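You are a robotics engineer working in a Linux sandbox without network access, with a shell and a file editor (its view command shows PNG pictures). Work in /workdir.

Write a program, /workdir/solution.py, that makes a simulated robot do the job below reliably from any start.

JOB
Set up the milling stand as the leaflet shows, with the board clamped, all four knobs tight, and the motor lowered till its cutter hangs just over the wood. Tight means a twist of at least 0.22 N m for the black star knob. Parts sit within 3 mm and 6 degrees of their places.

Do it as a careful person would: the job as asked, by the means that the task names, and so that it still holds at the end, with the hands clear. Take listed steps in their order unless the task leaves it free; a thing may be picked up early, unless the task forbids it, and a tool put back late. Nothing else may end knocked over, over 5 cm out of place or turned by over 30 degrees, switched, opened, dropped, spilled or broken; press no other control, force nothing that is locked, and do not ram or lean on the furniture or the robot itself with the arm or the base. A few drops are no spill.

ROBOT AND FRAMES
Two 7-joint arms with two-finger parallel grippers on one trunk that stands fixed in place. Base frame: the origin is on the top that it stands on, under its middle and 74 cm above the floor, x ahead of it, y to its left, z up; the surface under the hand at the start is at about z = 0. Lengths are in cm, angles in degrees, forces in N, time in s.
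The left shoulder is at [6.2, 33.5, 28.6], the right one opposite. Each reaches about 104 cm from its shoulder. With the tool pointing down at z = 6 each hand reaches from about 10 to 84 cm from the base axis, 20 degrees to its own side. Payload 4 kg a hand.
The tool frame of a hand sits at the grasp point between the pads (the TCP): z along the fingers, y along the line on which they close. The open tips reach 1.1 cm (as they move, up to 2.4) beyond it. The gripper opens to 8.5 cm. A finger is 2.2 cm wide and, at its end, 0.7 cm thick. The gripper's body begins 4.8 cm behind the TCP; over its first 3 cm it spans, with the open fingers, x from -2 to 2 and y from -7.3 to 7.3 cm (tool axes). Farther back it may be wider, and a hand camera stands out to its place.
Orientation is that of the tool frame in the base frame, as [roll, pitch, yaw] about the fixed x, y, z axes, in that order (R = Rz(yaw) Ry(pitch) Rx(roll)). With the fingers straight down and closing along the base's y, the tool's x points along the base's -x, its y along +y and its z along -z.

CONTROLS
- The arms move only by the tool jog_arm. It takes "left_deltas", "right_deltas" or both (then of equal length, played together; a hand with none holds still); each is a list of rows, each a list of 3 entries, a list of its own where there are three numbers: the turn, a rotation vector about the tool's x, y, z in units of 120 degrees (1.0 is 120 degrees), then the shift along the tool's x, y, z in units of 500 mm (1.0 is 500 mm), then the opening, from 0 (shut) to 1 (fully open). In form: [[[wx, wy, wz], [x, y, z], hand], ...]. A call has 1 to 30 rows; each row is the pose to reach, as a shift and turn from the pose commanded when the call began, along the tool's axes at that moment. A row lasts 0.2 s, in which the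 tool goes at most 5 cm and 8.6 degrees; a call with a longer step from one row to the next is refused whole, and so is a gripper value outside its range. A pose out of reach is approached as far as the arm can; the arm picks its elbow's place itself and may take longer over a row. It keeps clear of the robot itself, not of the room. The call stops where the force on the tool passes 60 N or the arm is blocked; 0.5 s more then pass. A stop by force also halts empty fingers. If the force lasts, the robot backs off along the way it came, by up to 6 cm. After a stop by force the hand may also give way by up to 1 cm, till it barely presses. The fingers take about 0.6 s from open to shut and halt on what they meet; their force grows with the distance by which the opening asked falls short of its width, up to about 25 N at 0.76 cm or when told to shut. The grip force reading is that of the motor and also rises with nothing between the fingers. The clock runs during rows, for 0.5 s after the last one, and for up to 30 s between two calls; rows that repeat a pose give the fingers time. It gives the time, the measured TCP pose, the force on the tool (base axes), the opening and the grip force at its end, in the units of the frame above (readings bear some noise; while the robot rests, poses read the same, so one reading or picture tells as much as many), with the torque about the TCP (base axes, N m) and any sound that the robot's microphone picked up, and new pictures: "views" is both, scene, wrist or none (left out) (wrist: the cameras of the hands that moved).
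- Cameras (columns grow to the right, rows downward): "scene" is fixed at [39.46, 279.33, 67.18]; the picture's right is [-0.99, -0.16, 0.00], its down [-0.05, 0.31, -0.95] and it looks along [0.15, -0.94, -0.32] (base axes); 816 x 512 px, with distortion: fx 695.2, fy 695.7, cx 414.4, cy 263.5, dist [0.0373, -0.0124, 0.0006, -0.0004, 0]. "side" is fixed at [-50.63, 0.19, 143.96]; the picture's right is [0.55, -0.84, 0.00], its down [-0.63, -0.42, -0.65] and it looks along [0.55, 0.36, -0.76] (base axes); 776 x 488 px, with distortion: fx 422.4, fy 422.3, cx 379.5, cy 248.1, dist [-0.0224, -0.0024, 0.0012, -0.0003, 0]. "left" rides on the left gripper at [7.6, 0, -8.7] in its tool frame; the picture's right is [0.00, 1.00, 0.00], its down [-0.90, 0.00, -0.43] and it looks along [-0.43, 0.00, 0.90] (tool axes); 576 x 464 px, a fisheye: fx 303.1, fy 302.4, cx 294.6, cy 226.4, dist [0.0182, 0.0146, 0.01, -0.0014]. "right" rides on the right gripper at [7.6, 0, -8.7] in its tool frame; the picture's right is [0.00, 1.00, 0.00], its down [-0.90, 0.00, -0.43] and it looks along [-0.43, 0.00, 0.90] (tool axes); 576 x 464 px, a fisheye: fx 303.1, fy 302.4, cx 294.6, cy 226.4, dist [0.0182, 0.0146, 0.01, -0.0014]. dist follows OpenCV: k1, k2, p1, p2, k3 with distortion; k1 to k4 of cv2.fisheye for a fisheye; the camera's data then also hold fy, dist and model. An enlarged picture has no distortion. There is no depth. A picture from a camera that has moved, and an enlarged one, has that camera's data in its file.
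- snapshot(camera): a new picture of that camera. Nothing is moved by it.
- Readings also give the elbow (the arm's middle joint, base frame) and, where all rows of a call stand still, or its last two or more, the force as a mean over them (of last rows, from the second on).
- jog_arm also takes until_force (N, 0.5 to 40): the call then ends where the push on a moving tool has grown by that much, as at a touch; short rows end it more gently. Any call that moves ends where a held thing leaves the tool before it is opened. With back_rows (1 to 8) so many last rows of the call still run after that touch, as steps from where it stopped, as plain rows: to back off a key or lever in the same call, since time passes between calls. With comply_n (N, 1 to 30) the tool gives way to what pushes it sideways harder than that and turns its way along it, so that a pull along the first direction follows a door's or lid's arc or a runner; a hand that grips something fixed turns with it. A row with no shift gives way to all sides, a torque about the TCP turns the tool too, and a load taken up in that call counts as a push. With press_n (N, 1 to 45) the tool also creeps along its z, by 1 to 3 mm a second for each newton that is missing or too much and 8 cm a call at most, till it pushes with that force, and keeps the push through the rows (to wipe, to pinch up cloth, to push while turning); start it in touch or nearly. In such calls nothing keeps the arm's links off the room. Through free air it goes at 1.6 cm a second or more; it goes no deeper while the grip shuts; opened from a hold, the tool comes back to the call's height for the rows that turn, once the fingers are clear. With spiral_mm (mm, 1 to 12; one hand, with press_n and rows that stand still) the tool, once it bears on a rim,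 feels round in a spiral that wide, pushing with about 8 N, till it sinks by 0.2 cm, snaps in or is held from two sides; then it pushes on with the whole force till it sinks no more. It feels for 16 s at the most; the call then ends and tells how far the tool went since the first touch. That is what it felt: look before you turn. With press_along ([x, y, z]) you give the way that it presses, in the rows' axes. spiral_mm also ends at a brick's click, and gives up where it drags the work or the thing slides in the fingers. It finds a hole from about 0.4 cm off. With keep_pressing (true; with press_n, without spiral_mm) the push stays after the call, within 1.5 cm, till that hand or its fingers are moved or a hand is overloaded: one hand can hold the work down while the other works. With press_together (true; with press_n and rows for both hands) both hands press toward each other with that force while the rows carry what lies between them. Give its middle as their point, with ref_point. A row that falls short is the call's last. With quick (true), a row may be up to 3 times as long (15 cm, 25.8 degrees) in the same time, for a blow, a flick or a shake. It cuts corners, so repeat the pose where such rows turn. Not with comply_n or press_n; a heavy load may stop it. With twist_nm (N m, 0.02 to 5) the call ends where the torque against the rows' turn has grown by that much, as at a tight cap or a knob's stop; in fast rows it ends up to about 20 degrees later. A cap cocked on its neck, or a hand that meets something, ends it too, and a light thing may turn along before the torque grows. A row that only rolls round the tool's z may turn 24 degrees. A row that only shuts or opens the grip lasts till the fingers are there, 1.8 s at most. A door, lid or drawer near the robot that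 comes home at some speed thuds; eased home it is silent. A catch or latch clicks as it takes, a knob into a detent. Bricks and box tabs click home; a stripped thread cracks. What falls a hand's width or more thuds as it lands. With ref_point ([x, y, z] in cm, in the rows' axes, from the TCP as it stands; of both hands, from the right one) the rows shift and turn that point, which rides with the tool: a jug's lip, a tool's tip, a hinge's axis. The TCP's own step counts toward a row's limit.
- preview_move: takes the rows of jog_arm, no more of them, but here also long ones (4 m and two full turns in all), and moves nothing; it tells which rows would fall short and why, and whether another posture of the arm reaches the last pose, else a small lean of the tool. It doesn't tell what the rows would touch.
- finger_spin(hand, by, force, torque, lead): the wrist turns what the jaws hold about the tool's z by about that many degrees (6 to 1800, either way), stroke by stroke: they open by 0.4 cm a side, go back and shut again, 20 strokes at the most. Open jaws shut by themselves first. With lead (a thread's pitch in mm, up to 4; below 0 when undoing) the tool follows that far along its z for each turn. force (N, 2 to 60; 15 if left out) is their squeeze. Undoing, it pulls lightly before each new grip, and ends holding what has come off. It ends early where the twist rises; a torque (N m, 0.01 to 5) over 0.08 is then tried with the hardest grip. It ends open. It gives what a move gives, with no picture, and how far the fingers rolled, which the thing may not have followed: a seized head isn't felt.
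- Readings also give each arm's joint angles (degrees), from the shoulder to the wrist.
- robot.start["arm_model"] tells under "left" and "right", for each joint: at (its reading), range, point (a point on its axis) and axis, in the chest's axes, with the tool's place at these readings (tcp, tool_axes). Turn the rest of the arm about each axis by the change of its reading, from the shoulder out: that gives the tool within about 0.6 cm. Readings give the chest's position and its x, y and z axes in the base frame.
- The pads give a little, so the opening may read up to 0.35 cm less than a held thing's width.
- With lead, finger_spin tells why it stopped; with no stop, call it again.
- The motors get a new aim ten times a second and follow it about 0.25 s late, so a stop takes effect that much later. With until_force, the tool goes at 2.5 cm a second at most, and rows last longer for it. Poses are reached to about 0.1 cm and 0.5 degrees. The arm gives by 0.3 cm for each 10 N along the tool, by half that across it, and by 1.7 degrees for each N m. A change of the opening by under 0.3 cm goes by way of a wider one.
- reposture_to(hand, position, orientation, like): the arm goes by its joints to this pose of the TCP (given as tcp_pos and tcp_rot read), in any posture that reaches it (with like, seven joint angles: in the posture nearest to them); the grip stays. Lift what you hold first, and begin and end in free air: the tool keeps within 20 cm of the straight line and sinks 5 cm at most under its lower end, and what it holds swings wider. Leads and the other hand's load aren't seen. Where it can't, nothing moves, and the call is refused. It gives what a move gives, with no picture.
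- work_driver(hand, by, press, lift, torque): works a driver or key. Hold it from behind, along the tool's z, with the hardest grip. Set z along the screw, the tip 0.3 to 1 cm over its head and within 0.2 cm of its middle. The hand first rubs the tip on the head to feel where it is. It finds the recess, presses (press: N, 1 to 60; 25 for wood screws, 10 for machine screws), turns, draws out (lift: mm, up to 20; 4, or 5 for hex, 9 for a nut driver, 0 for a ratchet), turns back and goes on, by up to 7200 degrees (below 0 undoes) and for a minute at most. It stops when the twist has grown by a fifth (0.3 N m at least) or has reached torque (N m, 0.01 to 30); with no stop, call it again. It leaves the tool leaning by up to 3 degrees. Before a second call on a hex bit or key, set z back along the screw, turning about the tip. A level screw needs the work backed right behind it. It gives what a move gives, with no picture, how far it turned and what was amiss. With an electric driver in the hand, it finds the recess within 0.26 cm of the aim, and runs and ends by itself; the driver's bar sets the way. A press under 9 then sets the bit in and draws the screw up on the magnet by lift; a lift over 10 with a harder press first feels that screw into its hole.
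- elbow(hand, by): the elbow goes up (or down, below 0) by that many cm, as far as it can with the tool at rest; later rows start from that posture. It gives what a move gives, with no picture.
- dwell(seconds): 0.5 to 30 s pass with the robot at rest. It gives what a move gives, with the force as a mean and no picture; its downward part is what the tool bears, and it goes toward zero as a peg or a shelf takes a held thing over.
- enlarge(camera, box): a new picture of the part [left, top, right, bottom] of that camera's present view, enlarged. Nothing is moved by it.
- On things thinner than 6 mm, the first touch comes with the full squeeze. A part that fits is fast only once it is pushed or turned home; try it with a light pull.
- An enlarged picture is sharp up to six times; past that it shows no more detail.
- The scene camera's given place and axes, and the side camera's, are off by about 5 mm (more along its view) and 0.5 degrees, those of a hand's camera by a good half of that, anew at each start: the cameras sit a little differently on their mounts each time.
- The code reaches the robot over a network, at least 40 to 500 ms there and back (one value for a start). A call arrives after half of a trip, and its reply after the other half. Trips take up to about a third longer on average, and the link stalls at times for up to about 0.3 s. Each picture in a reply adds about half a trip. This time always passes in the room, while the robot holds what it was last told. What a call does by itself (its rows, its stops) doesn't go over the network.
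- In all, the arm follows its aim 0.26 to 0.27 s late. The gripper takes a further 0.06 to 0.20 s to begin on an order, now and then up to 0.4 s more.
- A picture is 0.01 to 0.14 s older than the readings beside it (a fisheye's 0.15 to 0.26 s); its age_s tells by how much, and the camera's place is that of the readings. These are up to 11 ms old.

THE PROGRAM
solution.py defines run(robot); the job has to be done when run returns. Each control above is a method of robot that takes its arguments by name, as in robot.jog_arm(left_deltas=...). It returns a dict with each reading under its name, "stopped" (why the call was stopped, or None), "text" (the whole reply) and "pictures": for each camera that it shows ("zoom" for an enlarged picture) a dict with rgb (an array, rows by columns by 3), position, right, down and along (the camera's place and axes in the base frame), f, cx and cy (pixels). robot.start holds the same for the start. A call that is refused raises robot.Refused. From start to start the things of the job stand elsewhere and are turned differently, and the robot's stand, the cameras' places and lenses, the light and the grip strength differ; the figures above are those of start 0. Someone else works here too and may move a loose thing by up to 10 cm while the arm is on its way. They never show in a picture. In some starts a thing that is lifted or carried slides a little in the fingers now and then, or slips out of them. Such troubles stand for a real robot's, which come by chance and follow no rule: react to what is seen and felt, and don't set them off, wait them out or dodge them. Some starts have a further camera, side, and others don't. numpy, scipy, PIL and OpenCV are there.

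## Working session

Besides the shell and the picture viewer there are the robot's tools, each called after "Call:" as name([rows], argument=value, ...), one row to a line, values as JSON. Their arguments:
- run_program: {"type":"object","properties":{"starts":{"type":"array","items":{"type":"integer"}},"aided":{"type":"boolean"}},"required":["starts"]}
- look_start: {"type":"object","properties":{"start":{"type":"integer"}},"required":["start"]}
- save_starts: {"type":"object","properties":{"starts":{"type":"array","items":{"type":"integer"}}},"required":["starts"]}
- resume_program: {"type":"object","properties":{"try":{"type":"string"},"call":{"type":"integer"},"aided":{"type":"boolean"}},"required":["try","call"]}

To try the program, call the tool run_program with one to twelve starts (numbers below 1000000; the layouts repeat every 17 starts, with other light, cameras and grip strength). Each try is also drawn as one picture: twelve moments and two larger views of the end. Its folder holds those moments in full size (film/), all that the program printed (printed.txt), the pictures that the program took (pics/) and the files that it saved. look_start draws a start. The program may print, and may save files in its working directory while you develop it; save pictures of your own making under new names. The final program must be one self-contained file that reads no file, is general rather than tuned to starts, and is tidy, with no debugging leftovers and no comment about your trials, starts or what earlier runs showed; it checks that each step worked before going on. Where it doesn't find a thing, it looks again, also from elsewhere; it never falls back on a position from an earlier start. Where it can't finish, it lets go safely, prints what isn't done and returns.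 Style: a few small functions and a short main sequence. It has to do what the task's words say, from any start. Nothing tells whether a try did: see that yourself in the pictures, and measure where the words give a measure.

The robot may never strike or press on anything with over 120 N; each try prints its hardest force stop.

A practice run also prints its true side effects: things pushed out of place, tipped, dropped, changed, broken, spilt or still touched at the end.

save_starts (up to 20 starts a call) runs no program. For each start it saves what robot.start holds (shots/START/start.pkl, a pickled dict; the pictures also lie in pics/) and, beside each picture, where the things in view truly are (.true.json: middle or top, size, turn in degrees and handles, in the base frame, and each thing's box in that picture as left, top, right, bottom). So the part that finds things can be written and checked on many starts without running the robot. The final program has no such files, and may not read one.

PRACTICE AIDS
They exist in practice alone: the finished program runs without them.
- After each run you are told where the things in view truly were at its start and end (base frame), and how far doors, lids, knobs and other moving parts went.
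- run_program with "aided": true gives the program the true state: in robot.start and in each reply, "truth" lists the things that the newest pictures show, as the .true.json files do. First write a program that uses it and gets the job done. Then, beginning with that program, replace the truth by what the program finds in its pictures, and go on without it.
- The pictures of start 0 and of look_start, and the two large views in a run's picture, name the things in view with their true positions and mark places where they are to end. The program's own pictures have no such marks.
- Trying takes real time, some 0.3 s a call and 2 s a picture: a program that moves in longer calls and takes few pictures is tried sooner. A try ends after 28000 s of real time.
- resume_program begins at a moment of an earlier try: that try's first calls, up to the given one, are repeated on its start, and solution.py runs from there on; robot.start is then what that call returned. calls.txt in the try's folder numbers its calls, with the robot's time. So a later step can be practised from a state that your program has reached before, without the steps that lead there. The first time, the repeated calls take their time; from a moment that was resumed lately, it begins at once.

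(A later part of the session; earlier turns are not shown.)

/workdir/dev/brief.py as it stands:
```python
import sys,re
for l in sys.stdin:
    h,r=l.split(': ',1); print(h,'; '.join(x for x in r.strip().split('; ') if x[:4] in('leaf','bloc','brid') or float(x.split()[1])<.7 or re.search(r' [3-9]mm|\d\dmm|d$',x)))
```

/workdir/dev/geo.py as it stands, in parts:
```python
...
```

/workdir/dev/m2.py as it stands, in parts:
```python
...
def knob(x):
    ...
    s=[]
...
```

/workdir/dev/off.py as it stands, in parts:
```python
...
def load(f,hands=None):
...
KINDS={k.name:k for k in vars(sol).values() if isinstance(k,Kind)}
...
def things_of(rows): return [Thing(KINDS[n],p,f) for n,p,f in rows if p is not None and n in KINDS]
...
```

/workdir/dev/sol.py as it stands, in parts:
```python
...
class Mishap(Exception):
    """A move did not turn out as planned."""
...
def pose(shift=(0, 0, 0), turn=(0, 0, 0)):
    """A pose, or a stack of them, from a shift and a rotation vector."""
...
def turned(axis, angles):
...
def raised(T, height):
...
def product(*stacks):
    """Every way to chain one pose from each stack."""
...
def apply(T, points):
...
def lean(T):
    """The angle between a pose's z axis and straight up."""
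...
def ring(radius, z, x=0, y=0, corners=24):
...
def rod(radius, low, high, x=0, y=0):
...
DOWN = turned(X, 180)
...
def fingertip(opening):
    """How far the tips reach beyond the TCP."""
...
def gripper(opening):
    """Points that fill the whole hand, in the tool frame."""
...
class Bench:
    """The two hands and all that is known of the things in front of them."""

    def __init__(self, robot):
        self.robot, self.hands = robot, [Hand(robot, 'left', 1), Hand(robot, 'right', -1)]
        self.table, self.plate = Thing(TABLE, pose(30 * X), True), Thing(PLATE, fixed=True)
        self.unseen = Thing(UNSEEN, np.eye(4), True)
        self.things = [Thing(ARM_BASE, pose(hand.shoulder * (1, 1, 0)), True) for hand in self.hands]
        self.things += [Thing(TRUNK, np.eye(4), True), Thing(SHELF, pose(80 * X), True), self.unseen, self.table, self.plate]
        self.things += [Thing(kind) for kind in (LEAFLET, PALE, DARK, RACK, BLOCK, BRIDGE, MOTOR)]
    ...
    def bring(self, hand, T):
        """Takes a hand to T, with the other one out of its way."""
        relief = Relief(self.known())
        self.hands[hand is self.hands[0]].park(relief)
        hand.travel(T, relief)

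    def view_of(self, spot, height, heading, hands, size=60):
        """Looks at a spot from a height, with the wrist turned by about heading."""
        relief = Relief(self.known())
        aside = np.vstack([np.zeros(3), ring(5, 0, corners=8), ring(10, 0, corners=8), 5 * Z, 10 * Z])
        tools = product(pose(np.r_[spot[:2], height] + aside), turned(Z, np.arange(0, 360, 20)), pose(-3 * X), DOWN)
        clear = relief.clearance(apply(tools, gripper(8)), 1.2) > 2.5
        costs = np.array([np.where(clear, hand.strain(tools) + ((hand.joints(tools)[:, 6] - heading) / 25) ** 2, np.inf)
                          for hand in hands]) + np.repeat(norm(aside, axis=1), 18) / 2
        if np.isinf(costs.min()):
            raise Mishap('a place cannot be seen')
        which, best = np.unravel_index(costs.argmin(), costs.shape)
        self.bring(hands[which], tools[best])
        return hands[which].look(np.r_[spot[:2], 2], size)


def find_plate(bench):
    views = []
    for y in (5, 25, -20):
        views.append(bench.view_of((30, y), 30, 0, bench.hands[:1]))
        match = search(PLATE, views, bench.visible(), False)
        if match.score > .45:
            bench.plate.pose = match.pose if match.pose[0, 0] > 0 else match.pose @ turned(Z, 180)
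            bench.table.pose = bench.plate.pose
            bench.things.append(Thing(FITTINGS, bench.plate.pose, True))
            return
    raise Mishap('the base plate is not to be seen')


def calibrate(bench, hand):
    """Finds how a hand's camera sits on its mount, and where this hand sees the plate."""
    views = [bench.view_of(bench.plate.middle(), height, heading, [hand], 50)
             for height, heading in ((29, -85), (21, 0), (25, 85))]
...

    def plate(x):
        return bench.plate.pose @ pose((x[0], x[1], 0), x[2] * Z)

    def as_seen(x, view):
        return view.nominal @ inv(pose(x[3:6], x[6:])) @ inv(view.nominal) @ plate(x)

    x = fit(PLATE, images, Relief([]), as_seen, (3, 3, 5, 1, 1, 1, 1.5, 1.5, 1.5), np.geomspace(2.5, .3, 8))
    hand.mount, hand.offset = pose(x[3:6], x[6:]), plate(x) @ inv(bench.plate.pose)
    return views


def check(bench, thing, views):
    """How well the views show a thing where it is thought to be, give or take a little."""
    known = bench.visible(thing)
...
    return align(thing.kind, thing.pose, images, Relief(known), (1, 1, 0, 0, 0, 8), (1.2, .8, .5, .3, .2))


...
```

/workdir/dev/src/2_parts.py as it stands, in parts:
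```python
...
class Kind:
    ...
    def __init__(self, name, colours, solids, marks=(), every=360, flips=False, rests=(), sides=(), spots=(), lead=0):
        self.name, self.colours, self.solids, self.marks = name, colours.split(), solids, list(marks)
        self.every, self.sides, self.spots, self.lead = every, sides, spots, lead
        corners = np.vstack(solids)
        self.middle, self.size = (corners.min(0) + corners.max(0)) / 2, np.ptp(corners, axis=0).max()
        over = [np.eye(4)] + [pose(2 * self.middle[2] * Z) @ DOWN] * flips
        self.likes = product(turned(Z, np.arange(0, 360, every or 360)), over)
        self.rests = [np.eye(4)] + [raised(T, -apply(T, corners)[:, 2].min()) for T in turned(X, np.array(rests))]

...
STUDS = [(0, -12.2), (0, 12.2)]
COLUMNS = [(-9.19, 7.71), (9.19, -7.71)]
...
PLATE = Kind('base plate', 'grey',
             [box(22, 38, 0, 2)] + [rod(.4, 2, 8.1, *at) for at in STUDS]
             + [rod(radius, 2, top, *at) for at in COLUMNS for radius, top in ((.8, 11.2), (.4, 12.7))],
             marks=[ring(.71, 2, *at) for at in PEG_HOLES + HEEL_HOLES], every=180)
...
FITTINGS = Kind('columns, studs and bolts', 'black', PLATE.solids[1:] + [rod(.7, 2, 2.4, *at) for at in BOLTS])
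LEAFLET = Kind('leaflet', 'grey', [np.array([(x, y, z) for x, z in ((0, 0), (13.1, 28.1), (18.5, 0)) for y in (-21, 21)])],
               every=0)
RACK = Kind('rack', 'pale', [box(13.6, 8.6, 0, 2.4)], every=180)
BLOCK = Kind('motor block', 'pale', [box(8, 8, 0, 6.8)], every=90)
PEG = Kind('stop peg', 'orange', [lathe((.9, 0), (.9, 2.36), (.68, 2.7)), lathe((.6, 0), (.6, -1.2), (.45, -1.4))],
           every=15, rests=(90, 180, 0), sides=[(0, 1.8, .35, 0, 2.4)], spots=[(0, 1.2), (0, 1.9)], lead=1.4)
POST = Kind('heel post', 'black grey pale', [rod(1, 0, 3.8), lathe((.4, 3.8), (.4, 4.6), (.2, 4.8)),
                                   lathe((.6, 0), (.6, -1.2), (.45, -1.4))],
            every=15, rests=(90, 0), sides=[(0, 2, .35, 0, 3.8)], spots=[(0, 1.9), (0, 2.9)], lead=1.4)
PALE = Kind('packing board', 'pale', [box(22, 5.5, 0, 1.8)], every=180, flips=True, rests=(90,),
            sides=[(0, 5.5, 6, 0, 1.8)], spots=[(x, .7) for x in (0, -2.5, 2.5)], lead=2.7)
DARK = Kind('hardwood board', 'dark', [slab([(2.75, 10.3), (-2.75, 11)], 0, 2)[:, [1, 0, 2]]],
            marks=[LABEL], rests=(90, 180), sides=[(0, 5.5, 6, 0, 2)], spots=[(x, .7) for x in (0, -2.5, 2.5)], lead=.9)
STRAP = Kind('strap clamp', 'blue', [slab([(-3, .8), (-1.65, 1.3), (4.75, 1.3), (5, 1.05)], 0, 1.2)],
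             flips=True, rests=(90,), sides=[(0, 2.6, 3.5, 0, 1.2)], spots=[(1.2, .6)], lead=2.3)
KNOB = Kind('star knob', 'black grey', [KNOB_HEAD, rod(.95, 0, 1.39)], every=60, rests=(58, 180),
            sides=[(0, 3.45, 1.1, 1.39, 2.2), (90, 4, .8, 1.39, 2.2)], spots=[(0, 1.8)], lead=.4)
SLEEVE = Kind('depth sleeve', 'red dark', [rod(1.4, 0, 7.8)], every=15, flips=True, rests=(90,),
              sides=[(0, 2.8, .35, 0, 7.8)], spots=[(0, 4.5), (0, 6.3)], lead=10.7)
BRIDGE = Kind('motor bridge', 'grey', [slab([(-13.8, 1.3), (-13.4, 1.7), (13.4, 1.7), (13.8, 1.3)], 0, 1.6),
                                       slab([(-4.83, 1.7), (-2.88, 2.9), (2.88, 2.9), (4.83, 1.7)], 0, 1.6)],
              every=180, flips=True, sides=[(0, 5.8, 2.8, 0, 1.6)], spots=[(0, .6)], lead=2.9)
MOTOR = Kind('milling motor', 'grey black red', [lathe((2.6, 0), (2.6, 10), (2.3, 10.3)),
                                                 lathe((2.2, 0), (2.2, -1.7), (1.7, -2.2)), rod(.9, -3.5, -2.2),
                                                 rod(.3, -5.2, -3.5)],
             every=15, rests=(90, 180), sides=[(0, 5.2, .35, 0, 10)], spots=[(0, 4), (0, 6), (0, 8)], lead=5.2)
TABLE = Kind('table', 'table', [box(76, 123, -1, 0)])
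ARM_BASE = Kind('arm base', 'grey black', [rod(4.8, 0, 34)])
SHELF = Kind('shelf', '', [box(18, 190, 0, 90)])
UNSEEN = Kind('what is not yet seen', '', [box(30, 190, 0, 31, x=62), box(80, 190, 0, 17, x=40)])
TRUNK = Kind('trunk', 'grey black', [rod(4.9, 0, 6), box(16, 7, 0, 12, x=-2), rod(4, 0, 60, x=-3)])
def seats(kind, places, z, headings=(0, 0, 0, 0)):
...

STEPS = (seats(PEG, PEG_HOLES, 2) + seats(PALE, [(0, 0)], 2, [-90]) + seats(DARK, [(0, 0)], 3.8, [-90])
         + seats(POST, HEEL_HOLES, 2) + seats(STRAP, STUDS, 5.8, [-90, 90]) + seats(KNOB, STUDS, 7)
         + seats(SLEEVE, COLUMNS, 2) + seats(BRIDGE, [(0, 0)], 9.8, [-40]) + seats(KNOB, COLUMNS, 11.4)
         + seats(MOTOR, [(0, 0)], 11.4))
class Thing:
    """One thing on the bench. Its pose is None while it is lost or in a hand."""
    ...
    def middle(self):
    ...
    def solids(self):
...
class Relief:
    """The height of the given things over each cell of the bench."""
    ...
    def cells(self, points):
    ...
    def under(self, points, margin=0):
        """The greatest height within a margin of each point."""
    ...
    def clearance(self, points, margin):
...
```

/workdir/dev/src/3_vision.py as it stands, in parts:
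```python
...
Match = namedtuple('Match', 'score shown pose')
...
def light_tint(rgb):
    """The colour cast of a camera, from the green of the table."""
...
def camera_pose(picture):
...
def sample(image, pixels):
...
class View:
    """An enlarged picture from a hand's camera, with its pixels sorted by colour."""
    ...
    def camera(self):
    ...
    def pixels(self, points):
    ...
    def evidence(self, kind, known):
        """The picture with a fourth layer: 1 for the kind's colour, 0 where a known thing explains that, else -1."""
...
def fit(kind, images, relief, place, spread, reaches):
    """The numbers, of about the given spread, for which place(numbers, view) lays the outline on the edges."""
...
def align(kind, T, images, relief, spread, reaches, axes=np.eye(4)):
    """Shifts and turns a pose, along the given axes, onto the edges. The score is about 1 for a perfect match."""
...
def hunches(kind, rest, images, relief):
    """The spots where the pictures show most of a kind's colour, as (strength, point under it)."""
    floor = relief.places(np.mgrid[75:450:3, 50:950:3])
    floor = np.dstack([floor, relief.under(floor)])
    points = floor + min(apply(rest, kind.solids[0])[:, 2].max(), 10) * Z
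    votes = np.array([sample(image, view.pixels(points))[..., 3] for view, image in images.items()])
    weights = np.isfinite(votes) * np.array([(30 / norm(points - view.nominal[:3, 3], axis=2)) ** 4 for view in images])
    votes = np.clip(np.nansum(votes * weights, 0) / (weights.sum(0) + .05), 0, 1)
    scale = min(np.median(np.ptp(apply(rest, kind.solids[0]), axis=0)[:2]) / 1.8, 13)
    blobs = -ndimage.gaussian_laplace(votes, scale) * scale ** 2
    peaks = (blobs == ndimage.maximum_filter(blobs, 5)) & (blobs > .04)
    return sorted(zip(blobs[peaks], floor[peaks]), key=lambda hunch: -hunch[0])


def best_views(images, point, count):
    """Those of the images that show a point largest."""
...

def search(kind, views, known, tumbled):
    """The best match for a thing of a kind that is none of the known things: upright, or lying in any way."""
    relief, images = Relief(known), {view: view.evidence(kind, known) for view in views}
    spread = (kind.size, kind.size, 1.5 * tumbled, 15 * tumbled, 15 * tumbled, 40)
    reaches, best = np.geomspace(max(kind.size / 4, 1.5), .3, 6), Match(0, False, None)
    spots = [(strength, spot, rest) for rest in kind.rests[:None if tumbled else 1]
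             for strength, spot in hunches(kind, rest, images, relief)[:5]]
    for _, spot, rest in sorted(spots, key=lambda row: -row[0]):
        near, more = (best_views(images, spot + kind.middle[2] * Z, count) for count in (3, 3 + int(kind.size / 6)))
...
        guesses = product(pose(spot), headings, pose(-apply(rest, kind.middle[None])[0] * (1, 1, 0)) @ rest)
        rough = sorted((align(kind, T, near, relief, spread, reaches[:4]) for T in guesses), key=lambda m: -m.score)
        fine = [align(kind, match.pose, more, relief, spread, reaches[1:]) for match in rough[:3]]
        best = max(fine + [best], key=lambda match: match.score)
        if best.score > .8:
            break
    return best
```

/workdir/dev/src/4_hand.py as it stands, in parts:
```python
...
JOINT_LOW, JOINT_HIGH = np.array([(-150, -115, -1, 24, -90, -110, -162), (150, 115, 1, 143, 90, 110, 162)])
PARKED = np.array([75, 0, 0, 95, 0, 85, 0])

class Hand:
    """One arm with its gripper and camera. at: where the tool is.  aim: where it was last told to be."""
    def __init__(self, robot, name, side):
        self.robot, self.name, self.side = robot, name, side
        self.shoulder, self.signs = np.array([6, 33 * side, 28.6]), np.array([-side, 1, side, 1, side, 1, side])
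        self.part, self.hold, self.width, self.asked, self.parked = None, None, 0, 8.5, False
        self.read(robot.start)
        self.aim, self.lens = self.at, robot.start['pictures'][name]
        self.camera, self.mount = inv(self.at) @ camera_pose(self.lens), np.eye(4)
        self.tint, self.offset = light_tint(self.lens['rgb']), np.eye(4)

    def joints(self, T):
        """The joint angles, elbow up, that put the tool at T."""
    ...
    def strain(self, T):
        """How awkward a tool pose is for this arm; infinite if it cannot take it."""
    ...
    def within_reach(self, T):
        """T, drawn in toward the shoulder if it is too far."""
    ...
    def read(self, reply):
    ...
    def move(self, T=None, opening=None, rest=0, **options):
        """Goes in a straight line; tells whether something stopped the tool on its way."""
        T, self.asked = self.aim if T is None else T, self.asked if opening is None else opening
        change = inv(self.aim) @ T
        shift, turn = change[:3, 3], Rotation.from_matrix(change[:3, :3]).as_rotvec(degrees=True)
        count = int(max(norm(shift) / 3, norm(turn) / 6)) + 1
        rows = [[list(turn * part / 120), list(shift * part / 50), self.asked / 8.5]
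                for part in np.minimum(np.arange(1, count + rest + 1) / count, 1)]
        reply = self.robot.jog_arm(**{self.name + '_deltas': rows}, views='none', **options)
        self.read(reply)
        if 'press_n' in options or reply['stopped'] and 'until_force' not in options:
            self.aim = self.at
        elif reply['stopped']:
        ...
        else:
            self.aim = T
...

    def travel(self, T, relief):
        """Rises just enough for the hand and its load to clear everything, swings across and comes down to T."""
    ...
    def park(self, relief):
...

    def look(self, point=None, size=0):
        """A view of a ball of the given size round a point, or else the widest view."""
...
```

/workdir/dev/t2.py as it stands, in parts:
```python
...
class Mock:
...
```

View /workdir/pics/a.jpg

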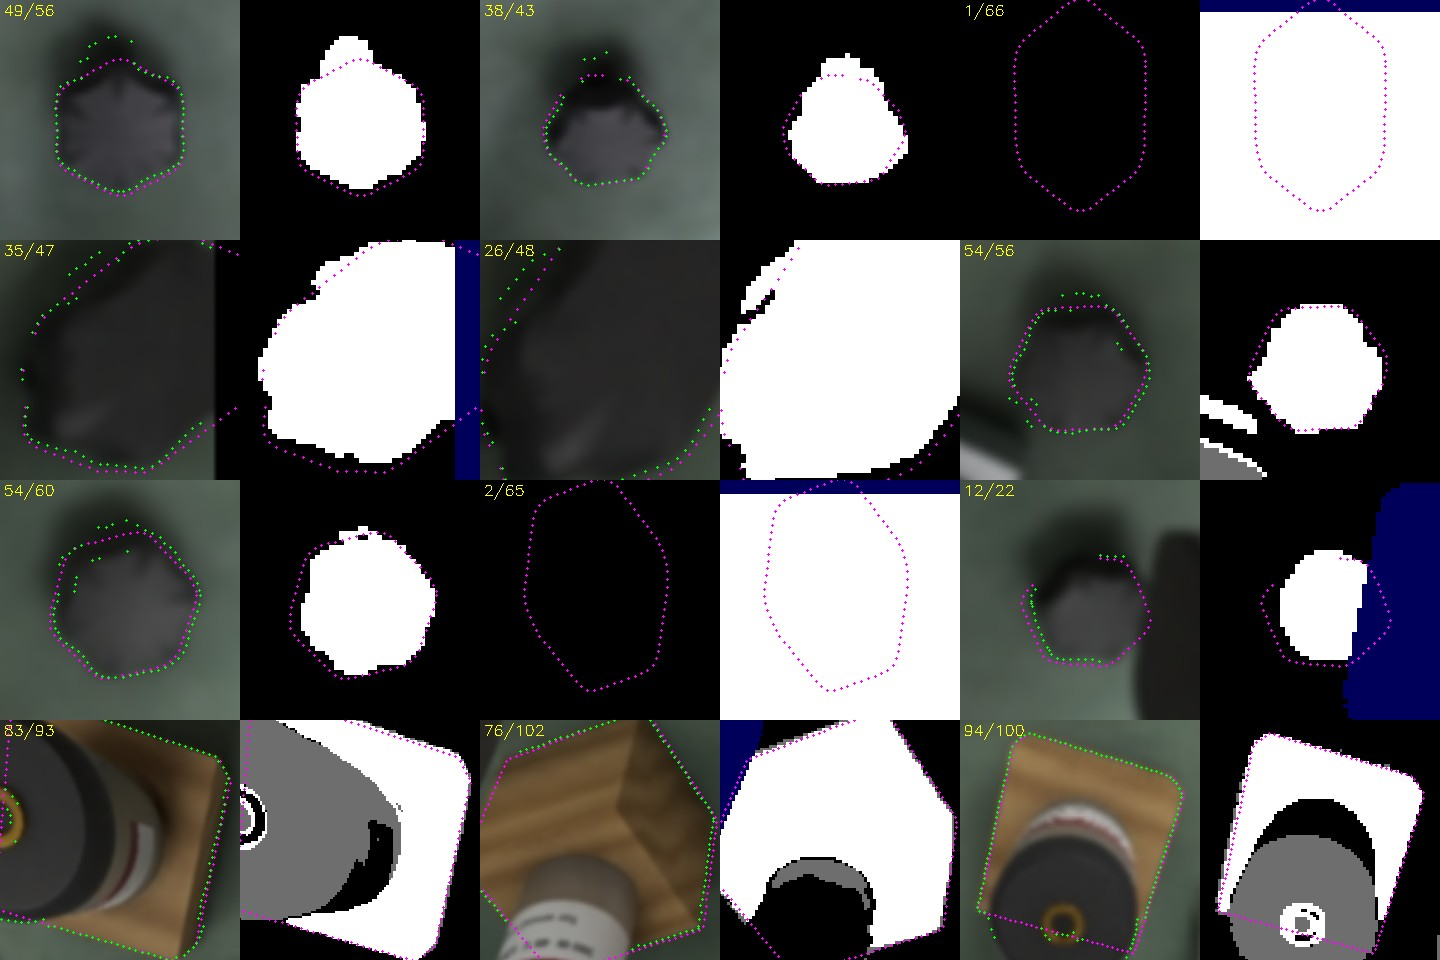

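```bash
cd /workdir/dev; python3 - <<'E'
p='src/3_vision.py'; s=open(p).read()
a=s.index("    points = floor + min(apply(rest"); b=s.index("    scale = min(np.median")
s=s[:a]+'''    top = min(apply(rest, kind.solids[0])[:, 2].max(), 10)
    votes = np.array([sample(image, view.pixels(floor + height * Z))[..., 3]
                      for view, image in images.items() for height in (top, top / 2)])
    weights = np.isfinite(votes) / np.repeat([norm(floor - view.camera()[:3, 3], axis=2) / 30 for view in images], 2, 0) ** 4
    votes = np.clip(np.nansum(votes * weights, 0) / (weights.sum(0) + .1), 0, 1)
'''+s[b:]
a=s.index("def search(")
s=s[:a]+'''def search(kind, views, known, tumbled):
    """The best match for a thing of a kind that is none of the known things: upright, or lying in any way."""
    relief, images = Relief(known), {view: view.evidence(kind, known) for view in views}
    level, askew = (kind.size, kind.size, 0, 0, 0, 40), (kind.size, kind.size, 2, 20, 20, 40)
    reaches, best = np.geomspace(max(kind.size / 3.5, 1.5), .3, 6), Match(0, False, None)
    spots = [(strength, spot, rest) for rest in kind.rests[:None if tumbled else 1]
             for strength, spot in hunches(kind, rest, images, relief)[:5]]
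    for _, spot, rest in sorted(spots, key=lambda row: -row[0]):
        near, more = (best_views(images, spot + kind.middle[2] * Z, count) for count in (3, 3 + int(kind.size / 6)))
        headings = turned(Z, np.arange(0, 360 if lean(rest) % 180 else kind.every or 1, 30))
        guesses = product(pose(spot), headings, pose(-apply(rest, kind.middle[None])[0] * (1, 1, 0)) @ rest)
        rough = sorted((align(kind, T, near, relief, level, reaches[:4]) for T in guesses), key=lambda m: -m.score)
        for spread, handicap in [(level, 0), (askew, .1)][:1 + tumbled]:
            for match in (align(kind, guess.pose, more, relief, spread, reaches[1:]) for guess in rough[:3]):
                best = max(best, match._replace(score=match.score - handicap), key=lambda m: m.score)
        if best.score > .8:
            break
    return best


'''
open(p,'w').write(s)

p='src/2_parts.py'; s=open(p).read()
s=s.replace("[rod(4.8, 0, 34)]","[rod(4.8, 0, 70)]")
s=s.replace("seats(KNOB, STUDS, 7)","seats(KNOB, STUDS, 7.75)").replace("seats(KNOB, COLUMNS, 11.4)","seats(KNOB, COLUMNS, 12.35)")
s=s.replace("STEPS = (seats","# The leaflet's steps, with the seats in the plate's frame. A knob's seat is where its thread takes hold.\nSTEPS = (seats")
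open(p,'w').write(s)

p='src/4_hand.py'; s=open(p).read()
a=s.index("    def look(self")
s=s[:a]+'''    def let_go(self):
        """Eases the fingers, rises clear and opens fully."""
        self.part = None
        self.move(opening=min(self.opening + 1.2, OPEN), rest=3)
        self.move(self.within_reach(raised(self.aim, HOVER)))
        self.move(opening=OPEN, rest=2)

    def look(self):
        height, width = self.lens['rgb'].shape[:2]
        reply = self.robot.enlarge(camera=self.name, box=[(width - height) // 2, 0, (width + height) // 2, height])
        return View(self, reply['pictures']['zoom'])


'''
s=s.replace("PARKED = ","OPEN, HOVER = 8.5, 8\nPARKED = ")
s=s.replace("self.part, self.hold, self.width, self.asked, self.parked = None, None, 0, 8.5, False","self.part, self.hold, self.width, self.asked, self.parked = None, None, 0, OPEN, False")
s=s.replace("self.asked / 8.5]","self.asked / OPEN]")
s=s.replace("        self.camera, self.mount = inv(self.at) @ camera_pose(self.lens), np.eye(4)\n        self.tint, self.offset = light_tint(self.lens['rgb']), np.eye(4)","        self.tint, self.mount, self.offset = light_tint(self.lens['rgb']), np.eye(4), np.eye(4)")
open(p,'w').write(s)
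E
cat > src/5_bench.py <<'E'
# ---------------------------------------------------------------- knowing the bench

# Where to look from: a spot in the plate's frame and the turn of the wrist.
LOOKOUTS = [((x, side * y, 0), side * heading) for side in (1, -1)
            for x, y, heading in ((12, 36, 0), (-8, 36, 0), (6, 38, 140))]
MORE_LOOKOUTS = [((x, side * y, 0), side * heading) for side in (1, -1)
                 for x, y, heading in ((0, 10, 0), (-14, 18, 90), (-12, 44, -90), (20, 46, -90), (-22, 8, -90))]


class Bench:
    """The two hands and all that is known of the things in front of them."""

    def __init__(self, robot):
        self.hands = [Hand(robot, 'left', 1), Hand(robot, 'right', -1)]
        self.table, self.plate = Thing(TABLE, pose(30 * X), True), Thing(PLATE, None, True)
        self.unseen, self.last_spot, self.failed = Thing(UNSEEN, np.eye(4), True), None, []
        self.things = [self.table, self.plate, self.unseen, Thing(TRUNK, np.eye(4), True), Thing(SHELF, pose(80 * X), True)]
        self.things += [Thing(ARM_BASE, pose(hand.shoulder * (1, 1, 0)), True) for hand in self.hands]
        self.things += [Thing(kind) for kind in (LEAFLET, PALE, DARK, RACK, BLOCK, BRIDGE, MOTOR)]
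        self.things += [Thing(kind) for kind in [STRAP, SLEEVE] * 2 + [PEG, KNOB] * 4 + [POST] * 2]

    def known(self, but=None):
        return [thing for thing in self.things if thing.pose is not None and thing is not but]

    def visible(self, but=None):
        return [thing for thing in self.known(but) if thing.kind.colours]

    def loose(self):
        return [thing for thing in self.known() if not thing.fixed]

    def missing(self):
        return [thing for thing in self.things if thing.pose is None]

    def bring(self, hand, T):
        """Takes a hand to T, with the other one out of its way."""
        relief = Relief(self.known())
        self.hands[hand is self.hands[0]].park(relief)
        hand.travel(T, relief)

    def view_of(self, spot, heading, height=27, hands=None):
        """Looks down at a spot, with the wrist turned by about heading."""
        relief, hands = Relief(self.known()), hands or self.hands
        aside = np.vstack([np.zeros(3), ring(5, 0, corners=8), ring(10, 0, corners=8), ring(16, 5, corners=8), 8 * Z])
        tools = product(pose(np.r_[spot[:2], height] + aside), turned(Z, np.arange(0, 360, 20)), pose(-3 * X), DOWN)
        costs = np.where(relief.clearance(apply(tools, gripper(OPEN)), 1.2) > 2.5, np.repeat(norm(aside, axis=1), 18), np.inf)
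        costs = np.array([costs / 2 + hand.strain(tools) + ((hand.joints(tools)[:, 6] - heading) / 25) ** 2
                          + 2 * hand.parked for hand in hands])
        if np.isinf(costs.min()):
            raise Mishap('a place cannot be seen')
        which, best = np.unravel_index(costs.argmin(), costs.shape)
        self.bring(hands[which], tools[best])
        return hands[which].look()

    def lookouts(self, rows):
        return [(apply(self.plate.pose, np.array([spot]))[0], heading) for spot, heading in rows]


def find_plate(bench, views):
    for y in (5, 25, -20, None):
        match = search(PLATE, views, bench.visible(), False)
        if match.score > .6:
            bench.plate.pose = bench.table.pose = match.pose @ turned(Z, 180 * (match.pose[0, 0] < 0))
            bench.things.append(Thing(FITTINGS, bench.plate.pose, True))
            return
        if y is not None:
            views.append(bench.view_of((30, y), 0, 30))
    raise Mishap('the base plate is not to be seen')


def calibrate(bench, hand):
    """Finds how a hand's camera sits on its mount, and where this hand sees the plate."""
    views = [bench.view_of(bench.plate.middle(), heading, height, [hand]) for heading, height in ((-85, 29), (0, 20), (85, 24))]
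    images = {view: view.evidence(PLATE, [bench.table]) for view in views}

    def plate(x):
        return bench.plate.pose @ pose((x[0], x[1], 0), x[2] * Z)

    def as_seen(x, view):
        return view.nominal @ inv(pose(x[3:6], x[6:])) @ inv(view.nominal) @ plate(x)

    x = fit(PLATE, images, Relief([]), as_seen, (3, 3, 5, 1, 1, 1, 1.5, 1.5, 1.5), np.geomspace(2.5, .3, 8))
    hand.mount, hand.offset = pose(x[3:6], x[6:]), plate(x) @ inv(bench.plate.pose)
    return views


def check(bench, thing, views):
    """How well the views show a thing where it is thought to be, give or take a little."""
    known = bench.visible(thing)
    images = best_views({view: view.evidence(thing.kind, known) for view in views}, thing.middle(), 3)
    return align(thing.kind, thing.pose, images, Relief(known), (1, 1, 0, 0, 0, 8), (1.2, .8, .5, .3, .2))


def review(bench, things, views):
    """Updates the places of those things that the views show, and forgets those that are gone."""
    for thing in things:
        match = check(bench, thing, views)
        if match.shown:
            thing.pose = match.pose if match.score > .45 else None


def take_stock(bench, views, lookouts, tumbled):
    """Looks from one lookout after another until the places of all things are known."""
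    for lookout in lookouts + [None]:
        review(bench, bench.loose(), views)
        for thing in bench.missing():
            match = search(thing.kind, views, bench.visible(), tumbled and bool(thing.kind.sides))
            thing.pose = match.pose if match.score > .55 else None
        if not bench.missing():
            return
        if lookout:
            views.append(bench.view_of(*lookout))
    raise Mishap(f'the {bench.missing()[0].kind.name} is not to be seen')


def survey(bench):
    views = [hand.look() for hand in bench.hands]
    find_plate(bench, views)
    for hand, lookouts in zip(bench.hands[::-1], (LOOKOUTS[3:], LOOKOUTS[:3])):
        views += calibrate(bench, hand) + [bench.view_of(*lookout) for lookout in bench.lookouts(lookouts)]
    take_stock(bench, views, bench.lookouts(MORE_LOOKOUTS), False)
    bench.things.remove(bench.unseen)


def find_again(bench):
    """Looks for what is missing, first round the spot where it was lost."""
    spot = bench.last_spot
    lookouts = sorted(bench.lookouts(LOOKOUTS + MORE_LOOKOUTS), key=lambda lookout: norm(lookout[0] - spot))
    take_stock(bench, [bench.view_of(spot, heading, 22) for heading in (-60, 60)], lookouts, True)


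E
cat > src/6_plan.py <<'E'
# ---------------------------------------------------------------- planning

Plan = namedtuple('Plan', 'cost thing hand grip like target')


def options(bench, thing, T):
    """What it costs each hand to hold a thing at T in each grip, and which of its likes that takes."""
    kind, relief = thing.kind, Relief(bench.known(thing) + [Thing(thing.kind, T)])
    grips = kind.grips()
    tools = product(T, kind.likes, [grip.tool for grip in grips]).reshape(len(kind.likes), len(grips), 4, 4)
    tilt = 180 - lean(tools)
    costs = np.where(tilt < 66, (tilt / 20) ** 2 + [grip.cost for grip in grips], np.inf)
    costs = np.array([costs + hand.strain(tools) + hand.strain(raised(tools, max(HOVER, kind.lead + 2))) / 2
                      + sum(6 * (norm(tools - tool, axis=(2, 3)) < 1.3) for who, tool in bench.failed if who is hand)
                      for hand in bench.hands])
    for number, grip in enumerate(grips):
        live = np.isfinite(costs[..., number]).any(0)
        reach = (fingertip(grip.width) - fingertip(grip.width + SLACK)) * Z
        points = apply(tools[live, number], gripper(grip.width + SLACK) + reach)
        above = apply(raised(tools[live, number], HOVER), gripper(OPEN))
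        free = (relief.clearance(points, .2) > .15) & (relief.clearance(above, .8) > 1)
        points = apply(tools[live, number], gripper(grip.width + SLACK + 1) + reach)
        tight = [relief.clearance(points, margin) < height for margin, height in ((.2, .1), (.4, .25))]
        costs[:, live, number] += np.where(free, 2 * tight[0] + 1 * tight[1], np.inf)
    return costs.min(1), costs.argmin(1)


def resting_places(bench, thing):
    """Poses on free spots of the table where a thing can be put down for a new grip."""
    kind, relief = thing.kind, Relief(bench.known(thing))
    room = ndimage.distance_transform_edt(relief.map < .1) * relief.CELL
    spots = apply(bench.table.pose, np.mgrid[-16:25:2, -52:53:2, :1].reshape(3, -1).T)
    merit = np.minimum(room[tuple(relief.cells(spots).T)] - kind.size / 2, 7) - abs(spots[:, 1]) / 20
    places = []
    for _ in range(5):
        spot = spots[merit.argmax()]
        merit[norm(spots - spot, axis=1) < 14] = -np.inf
        places += [pose(spot, heading * Z) @ rest for rest in kind.rests[kind.spigot:]
                   for heading in range(0, 360 if lean(rest) % 180 else kind.every, 60)]
    return [T for T in places if relief.under(apply(T, kind.points()), 1.2).max() < .1]


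def plan(bench, thing, seat, detours):
    """The next move that takes a thing to its seat, if need be by way of the given places."""
    places, grips = [thing.pose, seat] + detours, thing.kind.grips()
    costs, likes = map(np.array, zip(*(options(bench, thing, T) for T in places)))
    if thing.kind is KNOB:
        costs[1, :, np.array([lean(grip.tool) < 179 for grip in grips])] = np.inf
    moves = costs[:, None] + costs
    remaining = dijkstra(moves.min((2, 3)), indices=1)
    totals = moves[0, 1:] + remaining[1:, None, None]
    to, hand, grip = np.unravel_index(totals.argmin(), totals.shape)
    like, like_there = thing.kind.likes[likes[[0, to + 1], hand, grip]]
    return Plan(totals.min(), thing, bench.hands[hand], grips[grip], like, places[to + 1] @ like_there), to == 0


E
cat > src/7_task.py <<'E'
# ---------------------------------------------------------------- the steps

def in_hand(bench, hand):
    """Where the camera sees the held part, in the tool frame."""
    view, kind, known = hand.look(), hand.part.kind, bench.visible()
    images = {view: view.evidence(kind, known)}
    match = align(kind, hand.at @ hand.hold, images, Relief(known), (.1, .1, 1, 3, 3, 5), (1, .7, .5, .3, .2), hand.at)
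    return inv(hand.at) @ match.pose


def pick(bench, move):
    """Looks at a thing from close by, grips it and draws it up."""
    thing, hand, grip = move.thing, move.hand, move.grip
    planned, bench.last_spot = thing.pose, thing.middle()
    bench.failed.append((hand, thing.pose @ move.like @ grip.tool))
    bench.bring(hand, raised(thing.pose @ move.like @ grip.tool, HOVER))
    review(bench, [other for other in bench.loose() if norm(other.middle() - thing.middle()) < 12], [hand.look()])
    if bench.missing() or norm((thing.pose - planned)[:3, 3]) > .6:
        bench.failed.pop()
        raise Mishap('something is not where it was')
    tool = thing.pose @ move.like @ grip.tool
    hand.move(raised(tool, HOVER), grip.width + SLACK, rest=1)
    if hand.move(raised(tool, 4), until_force=8) or hand.move(tool, until_force=6):
        raise Mishap('the fingers met something')
    error = (inv(hand.at) @ tool)[:3, 3]
    if norm(error) > .4:
        raise Mishap('the hand fell short')
    hand.move(opening=0, rest=3)
    if abs(hand.opening - grip.width + .15) > .6:
        raise Mishap(f'the fingers missed the {thing.kind.name}')
    hand.part, hand.width, hand.hold = thing, hand.opening, pose(error * (1, 0, 1)) @ inv(grip.tool)
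    hand.taken_at, thing.pose = tool, None
    hand.seen = in_hand(bench, hand)
    hand.move(raised(tool, min(thing.kind.lead, 2.5)), until_force=25)


def set_down(bench, hand, tool):
    """Lowers the held part until it bears, and lets go."""
    thing = hand.part
    bench.bring(hand, raised(tool, min(thing.kind.lead, 6) + 1.5))
    hand.move(raised(tool, -.3), until_force=5)
    thing.pose = tool @ hand.hold
    hand.let_go()


def insert(bench, hand, seat):
    """Brings the held part over its seat and pushes it home, feeling for the way in."""
    kind = hand.part.kind
    bench.bring(hand, raised(seat @ inv(hand.hold), kind.lead + 1.6))
    slide = in_hand(bench, hand) @ inv(hand.seen)
    tool = seat @ inv(hand.hold)
    hand.move(raised(tool, -.3), until_force=5 if kind is KNOB else 8)
    feel = dict(comply_n=3) if kind in (PALE, DARK) else dict(spiral_mm=4)
    for _ in range(2):
        if hand.at[2, 3] - tool[2, 3] > .2:
            hand.move(rest=5, press_n=15, press_along=list(-hand.at[2, :3]), **feel)
    if hand.at[2, 3] - tool[2, 3] > .75:
        raise Mishap(f'the {kind.name} does not go in')


def tighten(hand):
    """Spins the held knob down its thread until it is tight."""
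    knob, top, hand.part = hand.part, hand.at[2, 3], None
    for _ in range(6):
        reply = hand.robot.finger_spin(hand=hand.name, by=1800, lead=1.25, torque=.35, force=20)
        hand.read(reply)
        hand.aim, hand.asked = hand.at, hand.opening
        sunk = top - hand.at[2, 3]
        if 'rose to the torque' in reply['text'] or sunk > 1.4:
            break
    knob.pose = raised(knob.pose, -sunk)
    return .4 < sunk < 1.4 and 'rose to the torque' in reply['text']


def tidy_up(bench):
    """After a mishap: puts back what is held, frees the hands and finds what is lost."""
    for hand in bench.hands:
        if hand.part:
            set_down(bench, hand, hand.taken_at)
        elif hand.asked < OPEN:
            bench.last_spot = hand.at[:3, 3]
            hand.let_go()
    if bench.missing():
        find_again(bench)


def seat_part(bench, move):
    """Puts the held part in, and looks whether it sits there."""
    thing, hand = move.thing, move.hand
    seat = hand.offset @ move.target
    insert(bench, hand, seat)
    thing.pose, bench.last_spot = seat, seat[:3, 3]
    tight = thing.kind is not KNOB or tighten(hand)
    hand.let_go()
    review(bench, [thing], [hand.look()])
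    if not tight or thing.pose is None or norm((thing.pose - seat)[:2, 3]) > (.22 if thing.kind in (PALE, DARK) else .4):
        raise Mishap(f'the {thing.kind.name} does not sit right')
    thing.fixed = True


def install(bench, kind, seat):
    """Does one step of the leaflet, and goes on from whatever happens on the way."""
    chosen, bench.failed = None, []
    for _ in range(10):
        try:
            tidy_up(bench)
            things = [chosen] if chosen else [thing for thing in bench.loose() if thing.kind is kind]
            move, direct = min((plan(bench, thing, seat, []) for thing in things), key=lambda row: row[0].cost)
            if np.isinf(move.cost):
                move, direct = min((plan(bench, thing, seat, resting_places(bench, thing)) for thing in things), key=lambda row: row[0].cost)
            if np.isinf(move.cost):
                break
            chosen = move.thing
            pick(bench, move)
            if direct:
                return seat_part(bench, move)
            set_down(bench, move.hand, move.target @ inv(move.hand.hold))
        except (Mishap, bench.hands[0].robot.Refused) as trouble:
            print(f'{kind.name}: {trouble}')
    raise Mishap(f'the {kind.name} cannot be put in')


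E
cat > src/9_main.py <<'E'
def run(robot):
    bench, steps = Bench(robot), list(STEPS)
    try:
        survey(bench)
        while steps:
            kind, seat = steps[0]
            install(bench, kind, bench.plate.pose @ seat)
            steps.pop(0)
    except (Mishap, robot.Refused) as trouble:
        print(f'Stopped: {trouble}. Not done:', ', '.join(kind.name for kind, _ in steps))
E
python3 - <<'E'
p='/workdir/dev/src/2_parts.py'; s=open(p).read()
s=s.replace("        over = [np.eye(4)]","        self.spigot = int(corners[:, 2].min() < 0)\n        over = [np.eye(4)]")
open(p,'w').write(s)
p='/workdir/dev/src/4_hand.py'; s=open(p).read()
s=s.replace("OPEN, HOVER = 8.5, 8","OPEN, SLACK, HOVER = 8.5, 1.4, 8")
open(p,'w').write(s)
E
cat > t10.py <<'E'
from off import *
import t2
for k in KINDS.values():
    if k.sides:
        t=time.time(); g=k.grips(); v=[x for x in g if lean(x.tool)>179]
        print(k.name,len(g),'likes',len(k.likes),'leans',sorted({round(180-float(lean(x.tool))) for x in g}),'vertical tips',sorted({(round(float(x.tool[2,3]-fingertip(x.width)),2),round(float(x.cost),1)) for x in v}),round(time.time()-t,1))
print(len(gripper(3.2)))
E
export OMP_NUM_THREADS=1 OPENBLAS_NUM_THREADS=1; python3 t10.py
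```

```text
stop peg 378 likes 24 leans [0, 15, 30, 45, 60, 75, 90, 105, 120, 135, 150, 165, 180] vertical tips [(-0.8, 1.2), (-0.1, 1.2), (0.0, 1.2), (0.5, 1.6), (0.7, 1.8), (0.9, 2.0)] 0.3
heel post 398 likes 24 leans [0, 15, 30, 45, 60, 75, 90, 105, 120, 135, 150, 165, 180] vertical tips [(0.7, 0.9), (0.9, 1.0), (1.2, 1.1), (1.6, 1.3), (1.7, 1.3), (1.9, 1.6), (2.2, 1.7), (2.6, 2.3)] 0.2
packing board 346 likes 4 leans [0, 15, 30, 45, 135, 150, 165, 180] vertical tips [(-1.3, 0.8), (-1.3, 1.6), (-0.5, 0.8), (-0.5, 1.6), (0.0, 0.8), (0.0, 1.6), (0.4, 0.8), (0.4, 1.6), (0.7, 0.8), (0.7, 1.6), (1.0, 1.1), (1.0, 1.9)] 0.3
hardwood board 336 likes 1 leans [0, 15, 30, 45, 135, 150, 165, 180] vertical tips [(-1.3, 0.8), (-1.3, 1.6), (-0.5, 0.8), (-0.5, 1.6), (0.0, 0.8), (0.0, 1.6), (0.4, 0.8), (0.4, 1.6), (0.7, 0.8), (0.7, 1.6), (1.0, 0.9), (1.0, 1.7)] 0.3
strap clamp 168 likes 2 leans [0, 15, 30, 45, 60, 75, 90, 105, 120, 135, 150, 165, 180] vertical tips [(-1.4, 0.9), (-0.6, 0.9), (-0.1, 0.9), (0.3, 1.2), (0.6, 1.8)] 0.0
star knob 430 likes 6 leans [0, 15, 30, 45, 60, 75, 90, 105, 120, 135, 150, 165, 180] vertical tips [(-0.2, 1.2), (-0.2, 4.5), (0.6, 1.2), (0.6, 4.5), (1.1, 1.2), (1.1, 4.5), (1.5, 1.5), (1.5, 4.8)] 0.2
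depth sleeve 316 likes 48 leans [0, 15, 30, 45, 60, 75, 90, 105, 120, 135] vertical tips [(4.5, 0.8), (4.8, 0.9), (5.1, 1.0), (5.6, 1.3), (6.0, 1.5), (6.3, 1.8), (6.6, 2.3)] 0.1
motor bridge 114 likes 4 leans [0, 15, 30, 45, 135, 150, 165, 180] vertical tips [(-1.4, 0.8), (-0.6, 0.8), (-0.1, 0.8), (0.3, 0.8), (0.6, 1.0), (0.9, 1.4)] 0.2
milling motor 356 likes 24 leans [0, 15, 30, 45, 60, 75, 90, 105, 120, 135] vertical tips [(6.8, 0.9), (7.3, 1.0), (7.7, 1.2), (8.0, 1.4), (8.3, 1.4)] 1.0
809
```

```bash
cd /workdir/dev; ls src; cat > t11.py <<'E'
from off import *
import t2
from multiprocessing import Pool
def mkbench(s):
    b=Bench(t2.Mock(s)); rows=pickle.load(open(f'stock{s}.pkl','rb')); b.things=things_of(rows)
    b.plate=[t for t in b.things if t.kind is PLATE][0]; b.table=[t for t in b.things if t.kind is TABLE][0]; return b
def one(s):
    b=mkbench(s); out=[]; t0=time.process_time()
    for kind,seat in STEPS:
        seat=b.plate.pose@seat; things=[t for t in b.loose() if t.kind is kind]; txt=''
        if not things: out.append(kind.name+' MISSING'); continue
        for _ in range(4):
            m,d=min((plan(b,t,seat,[]) for t in things),key=lambda r:r[0].cost)
            if np.isinf(m.cost): m,d=min((plan(b,t,seat,resting_places(b,t)) for t in things),key=lambda r:r[0].cost)
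            if np.isinf(m.cost): txt+=' INF'; m.thing.pose=seat; break
            tool=m.thing.pose@m.like@m.grip.tool
            txt+=f" {m.hand.name[0]}{m.cost:.0f}"+(f"/t{180-lean(tool):.0f}" if lean(tool)<178 else '')+('' if d else f' via {m.target[:2,3].round()}')
            m.thing.pose=m.target; things=[m.thing]
            if d: break
        m.thing.fixed=True; out.append(kind.name.split()[-1][:4]+txt)
    return f'{s} y{b.plate.pose[1,3]:.0f} ({time.process_time()-t0:.0f}s): '+'; '.join(out)
if __name__=='__main__':
    for r in Pool(2).imap(one,[int(a) for a in sys.argv[1:]] or range(1,13)): print(r,flush=True)
E
export OMP_NUM_THREADS=1 OPENBLAS_NUM_THREADS=1; python3 t6.py | python3 brief.py; timeout 400 python3 t11.py
```

```text
1_geometry.py
2_parts.py
3_vision.py
4_hand.py
5_bench.py
6_plan.py
7_task.py
9_main.py
1 y20 (44s): peg l3; peg l4; peg l4; peg l5/t15; boar l3; boar l5/t15; post l2; post l3; clam l3; clam l4; knob r3; knob l3; slee r2; slee l2; brid l2; knob r3; knob l3; moto r2
2 y10 (44s): peg l3; peg l3; peg l4; peg l4; boar l3; boar r6/t15; post l2; post l3; clam l3; clam l7; knob l2; knob l3; slee r4/t15; slee l3/t15; brid r3; knob l3; knob l2; moto r2
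3 y-20 (81s): peg l3; peg l3; peg l3; peg l3; boar l2; boar l2; post r3; post l2; clam l5/t15; clam l4; knob r4; knob r3; slee r3; slee r3/t15; brid r4/t15; knob r4; knob r7/t15 via [19.  8.] r3; moto r2
4 y-10 (194s): peg l3; peg l3; peg l3; peg l3; boar r2; boar r2; post l2; post l2; clam l3; clam l7; knob l4; knob l6/t15 via [54. 36.] l2; slee r2; slee r2; brid r2; knob r7/t15 via [20. 18.] r3; knob r11/t30 via [20. 18.] r3; moto r2
5 y20 (54s): peg l3; peg l4; peg l4; peg l5/t15; boar l3; boar l5/t15; post l2; post l3; clam l3; clam l4; knob r3; knob l3; slee r3; slee l2; brid INF; knob r3; knob l3; moto r2
6 y-20 (133s): peg l3; peg l3; peg l3; peg l3; boar l2; boar r2; post r3; post l2; clam l5/t15; clam l4; knob r4; knob r4; slee r2; slee r2; brid r2; knob r7/t15 via [29.  8.] l3; knob l8/t15 via [29.  8.] r3; moto r2
7 y-20 (127s): peg l3; peg l3; peg l3; peg l3; boar l2; boar l2; post r3; post l2; clam r5; clam l4; knob r4; knob r3; slee r2; slee r3/t15; brid r2; knob r7/t15 via [37.  8.] l3; knob r11/t30 via [19.  8.] r3; moto r2
8 y20 (54s): peg l3; peg l4; peg l4; peg l5/t15; boar l3; boar l6/t15; post l2; post l3; clam l4; clam l4; knob l3; knob l3; slee r3; slee l4/t15; brid l3; knob r3; knob l3; moto r2multiprocessing.pool.RemoteTraceback: 
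"""
Traceback (most recent call last):
  File "/workdir/dev/t6.py", line 13, in one
    take_stock(b,vs,False); sol.search=os
    ~~~~~~~~~~^^^^^^^^^^^^
TypeError: take_stock() missing 1 required positional argument: 'tumbled'
"""

The above exception was the direct cause of the following exception:

Traceback (most recent call last):
  File "/workdir/dev/t6.py", line 17, in <module>
    for r in Pool(2).imap(one,[int(a) for a in sys.argv[1:]] or range(1,13)): print(r)
             ~~~~~~~~~~~~^^^^^^^^^^^^^^^^^^^^^^^^^^^^^^^^^^^^^^^^^^^^^^^^^^^
TypeError: take_stock() missing 1 required positional argument: 'tumbled'
```

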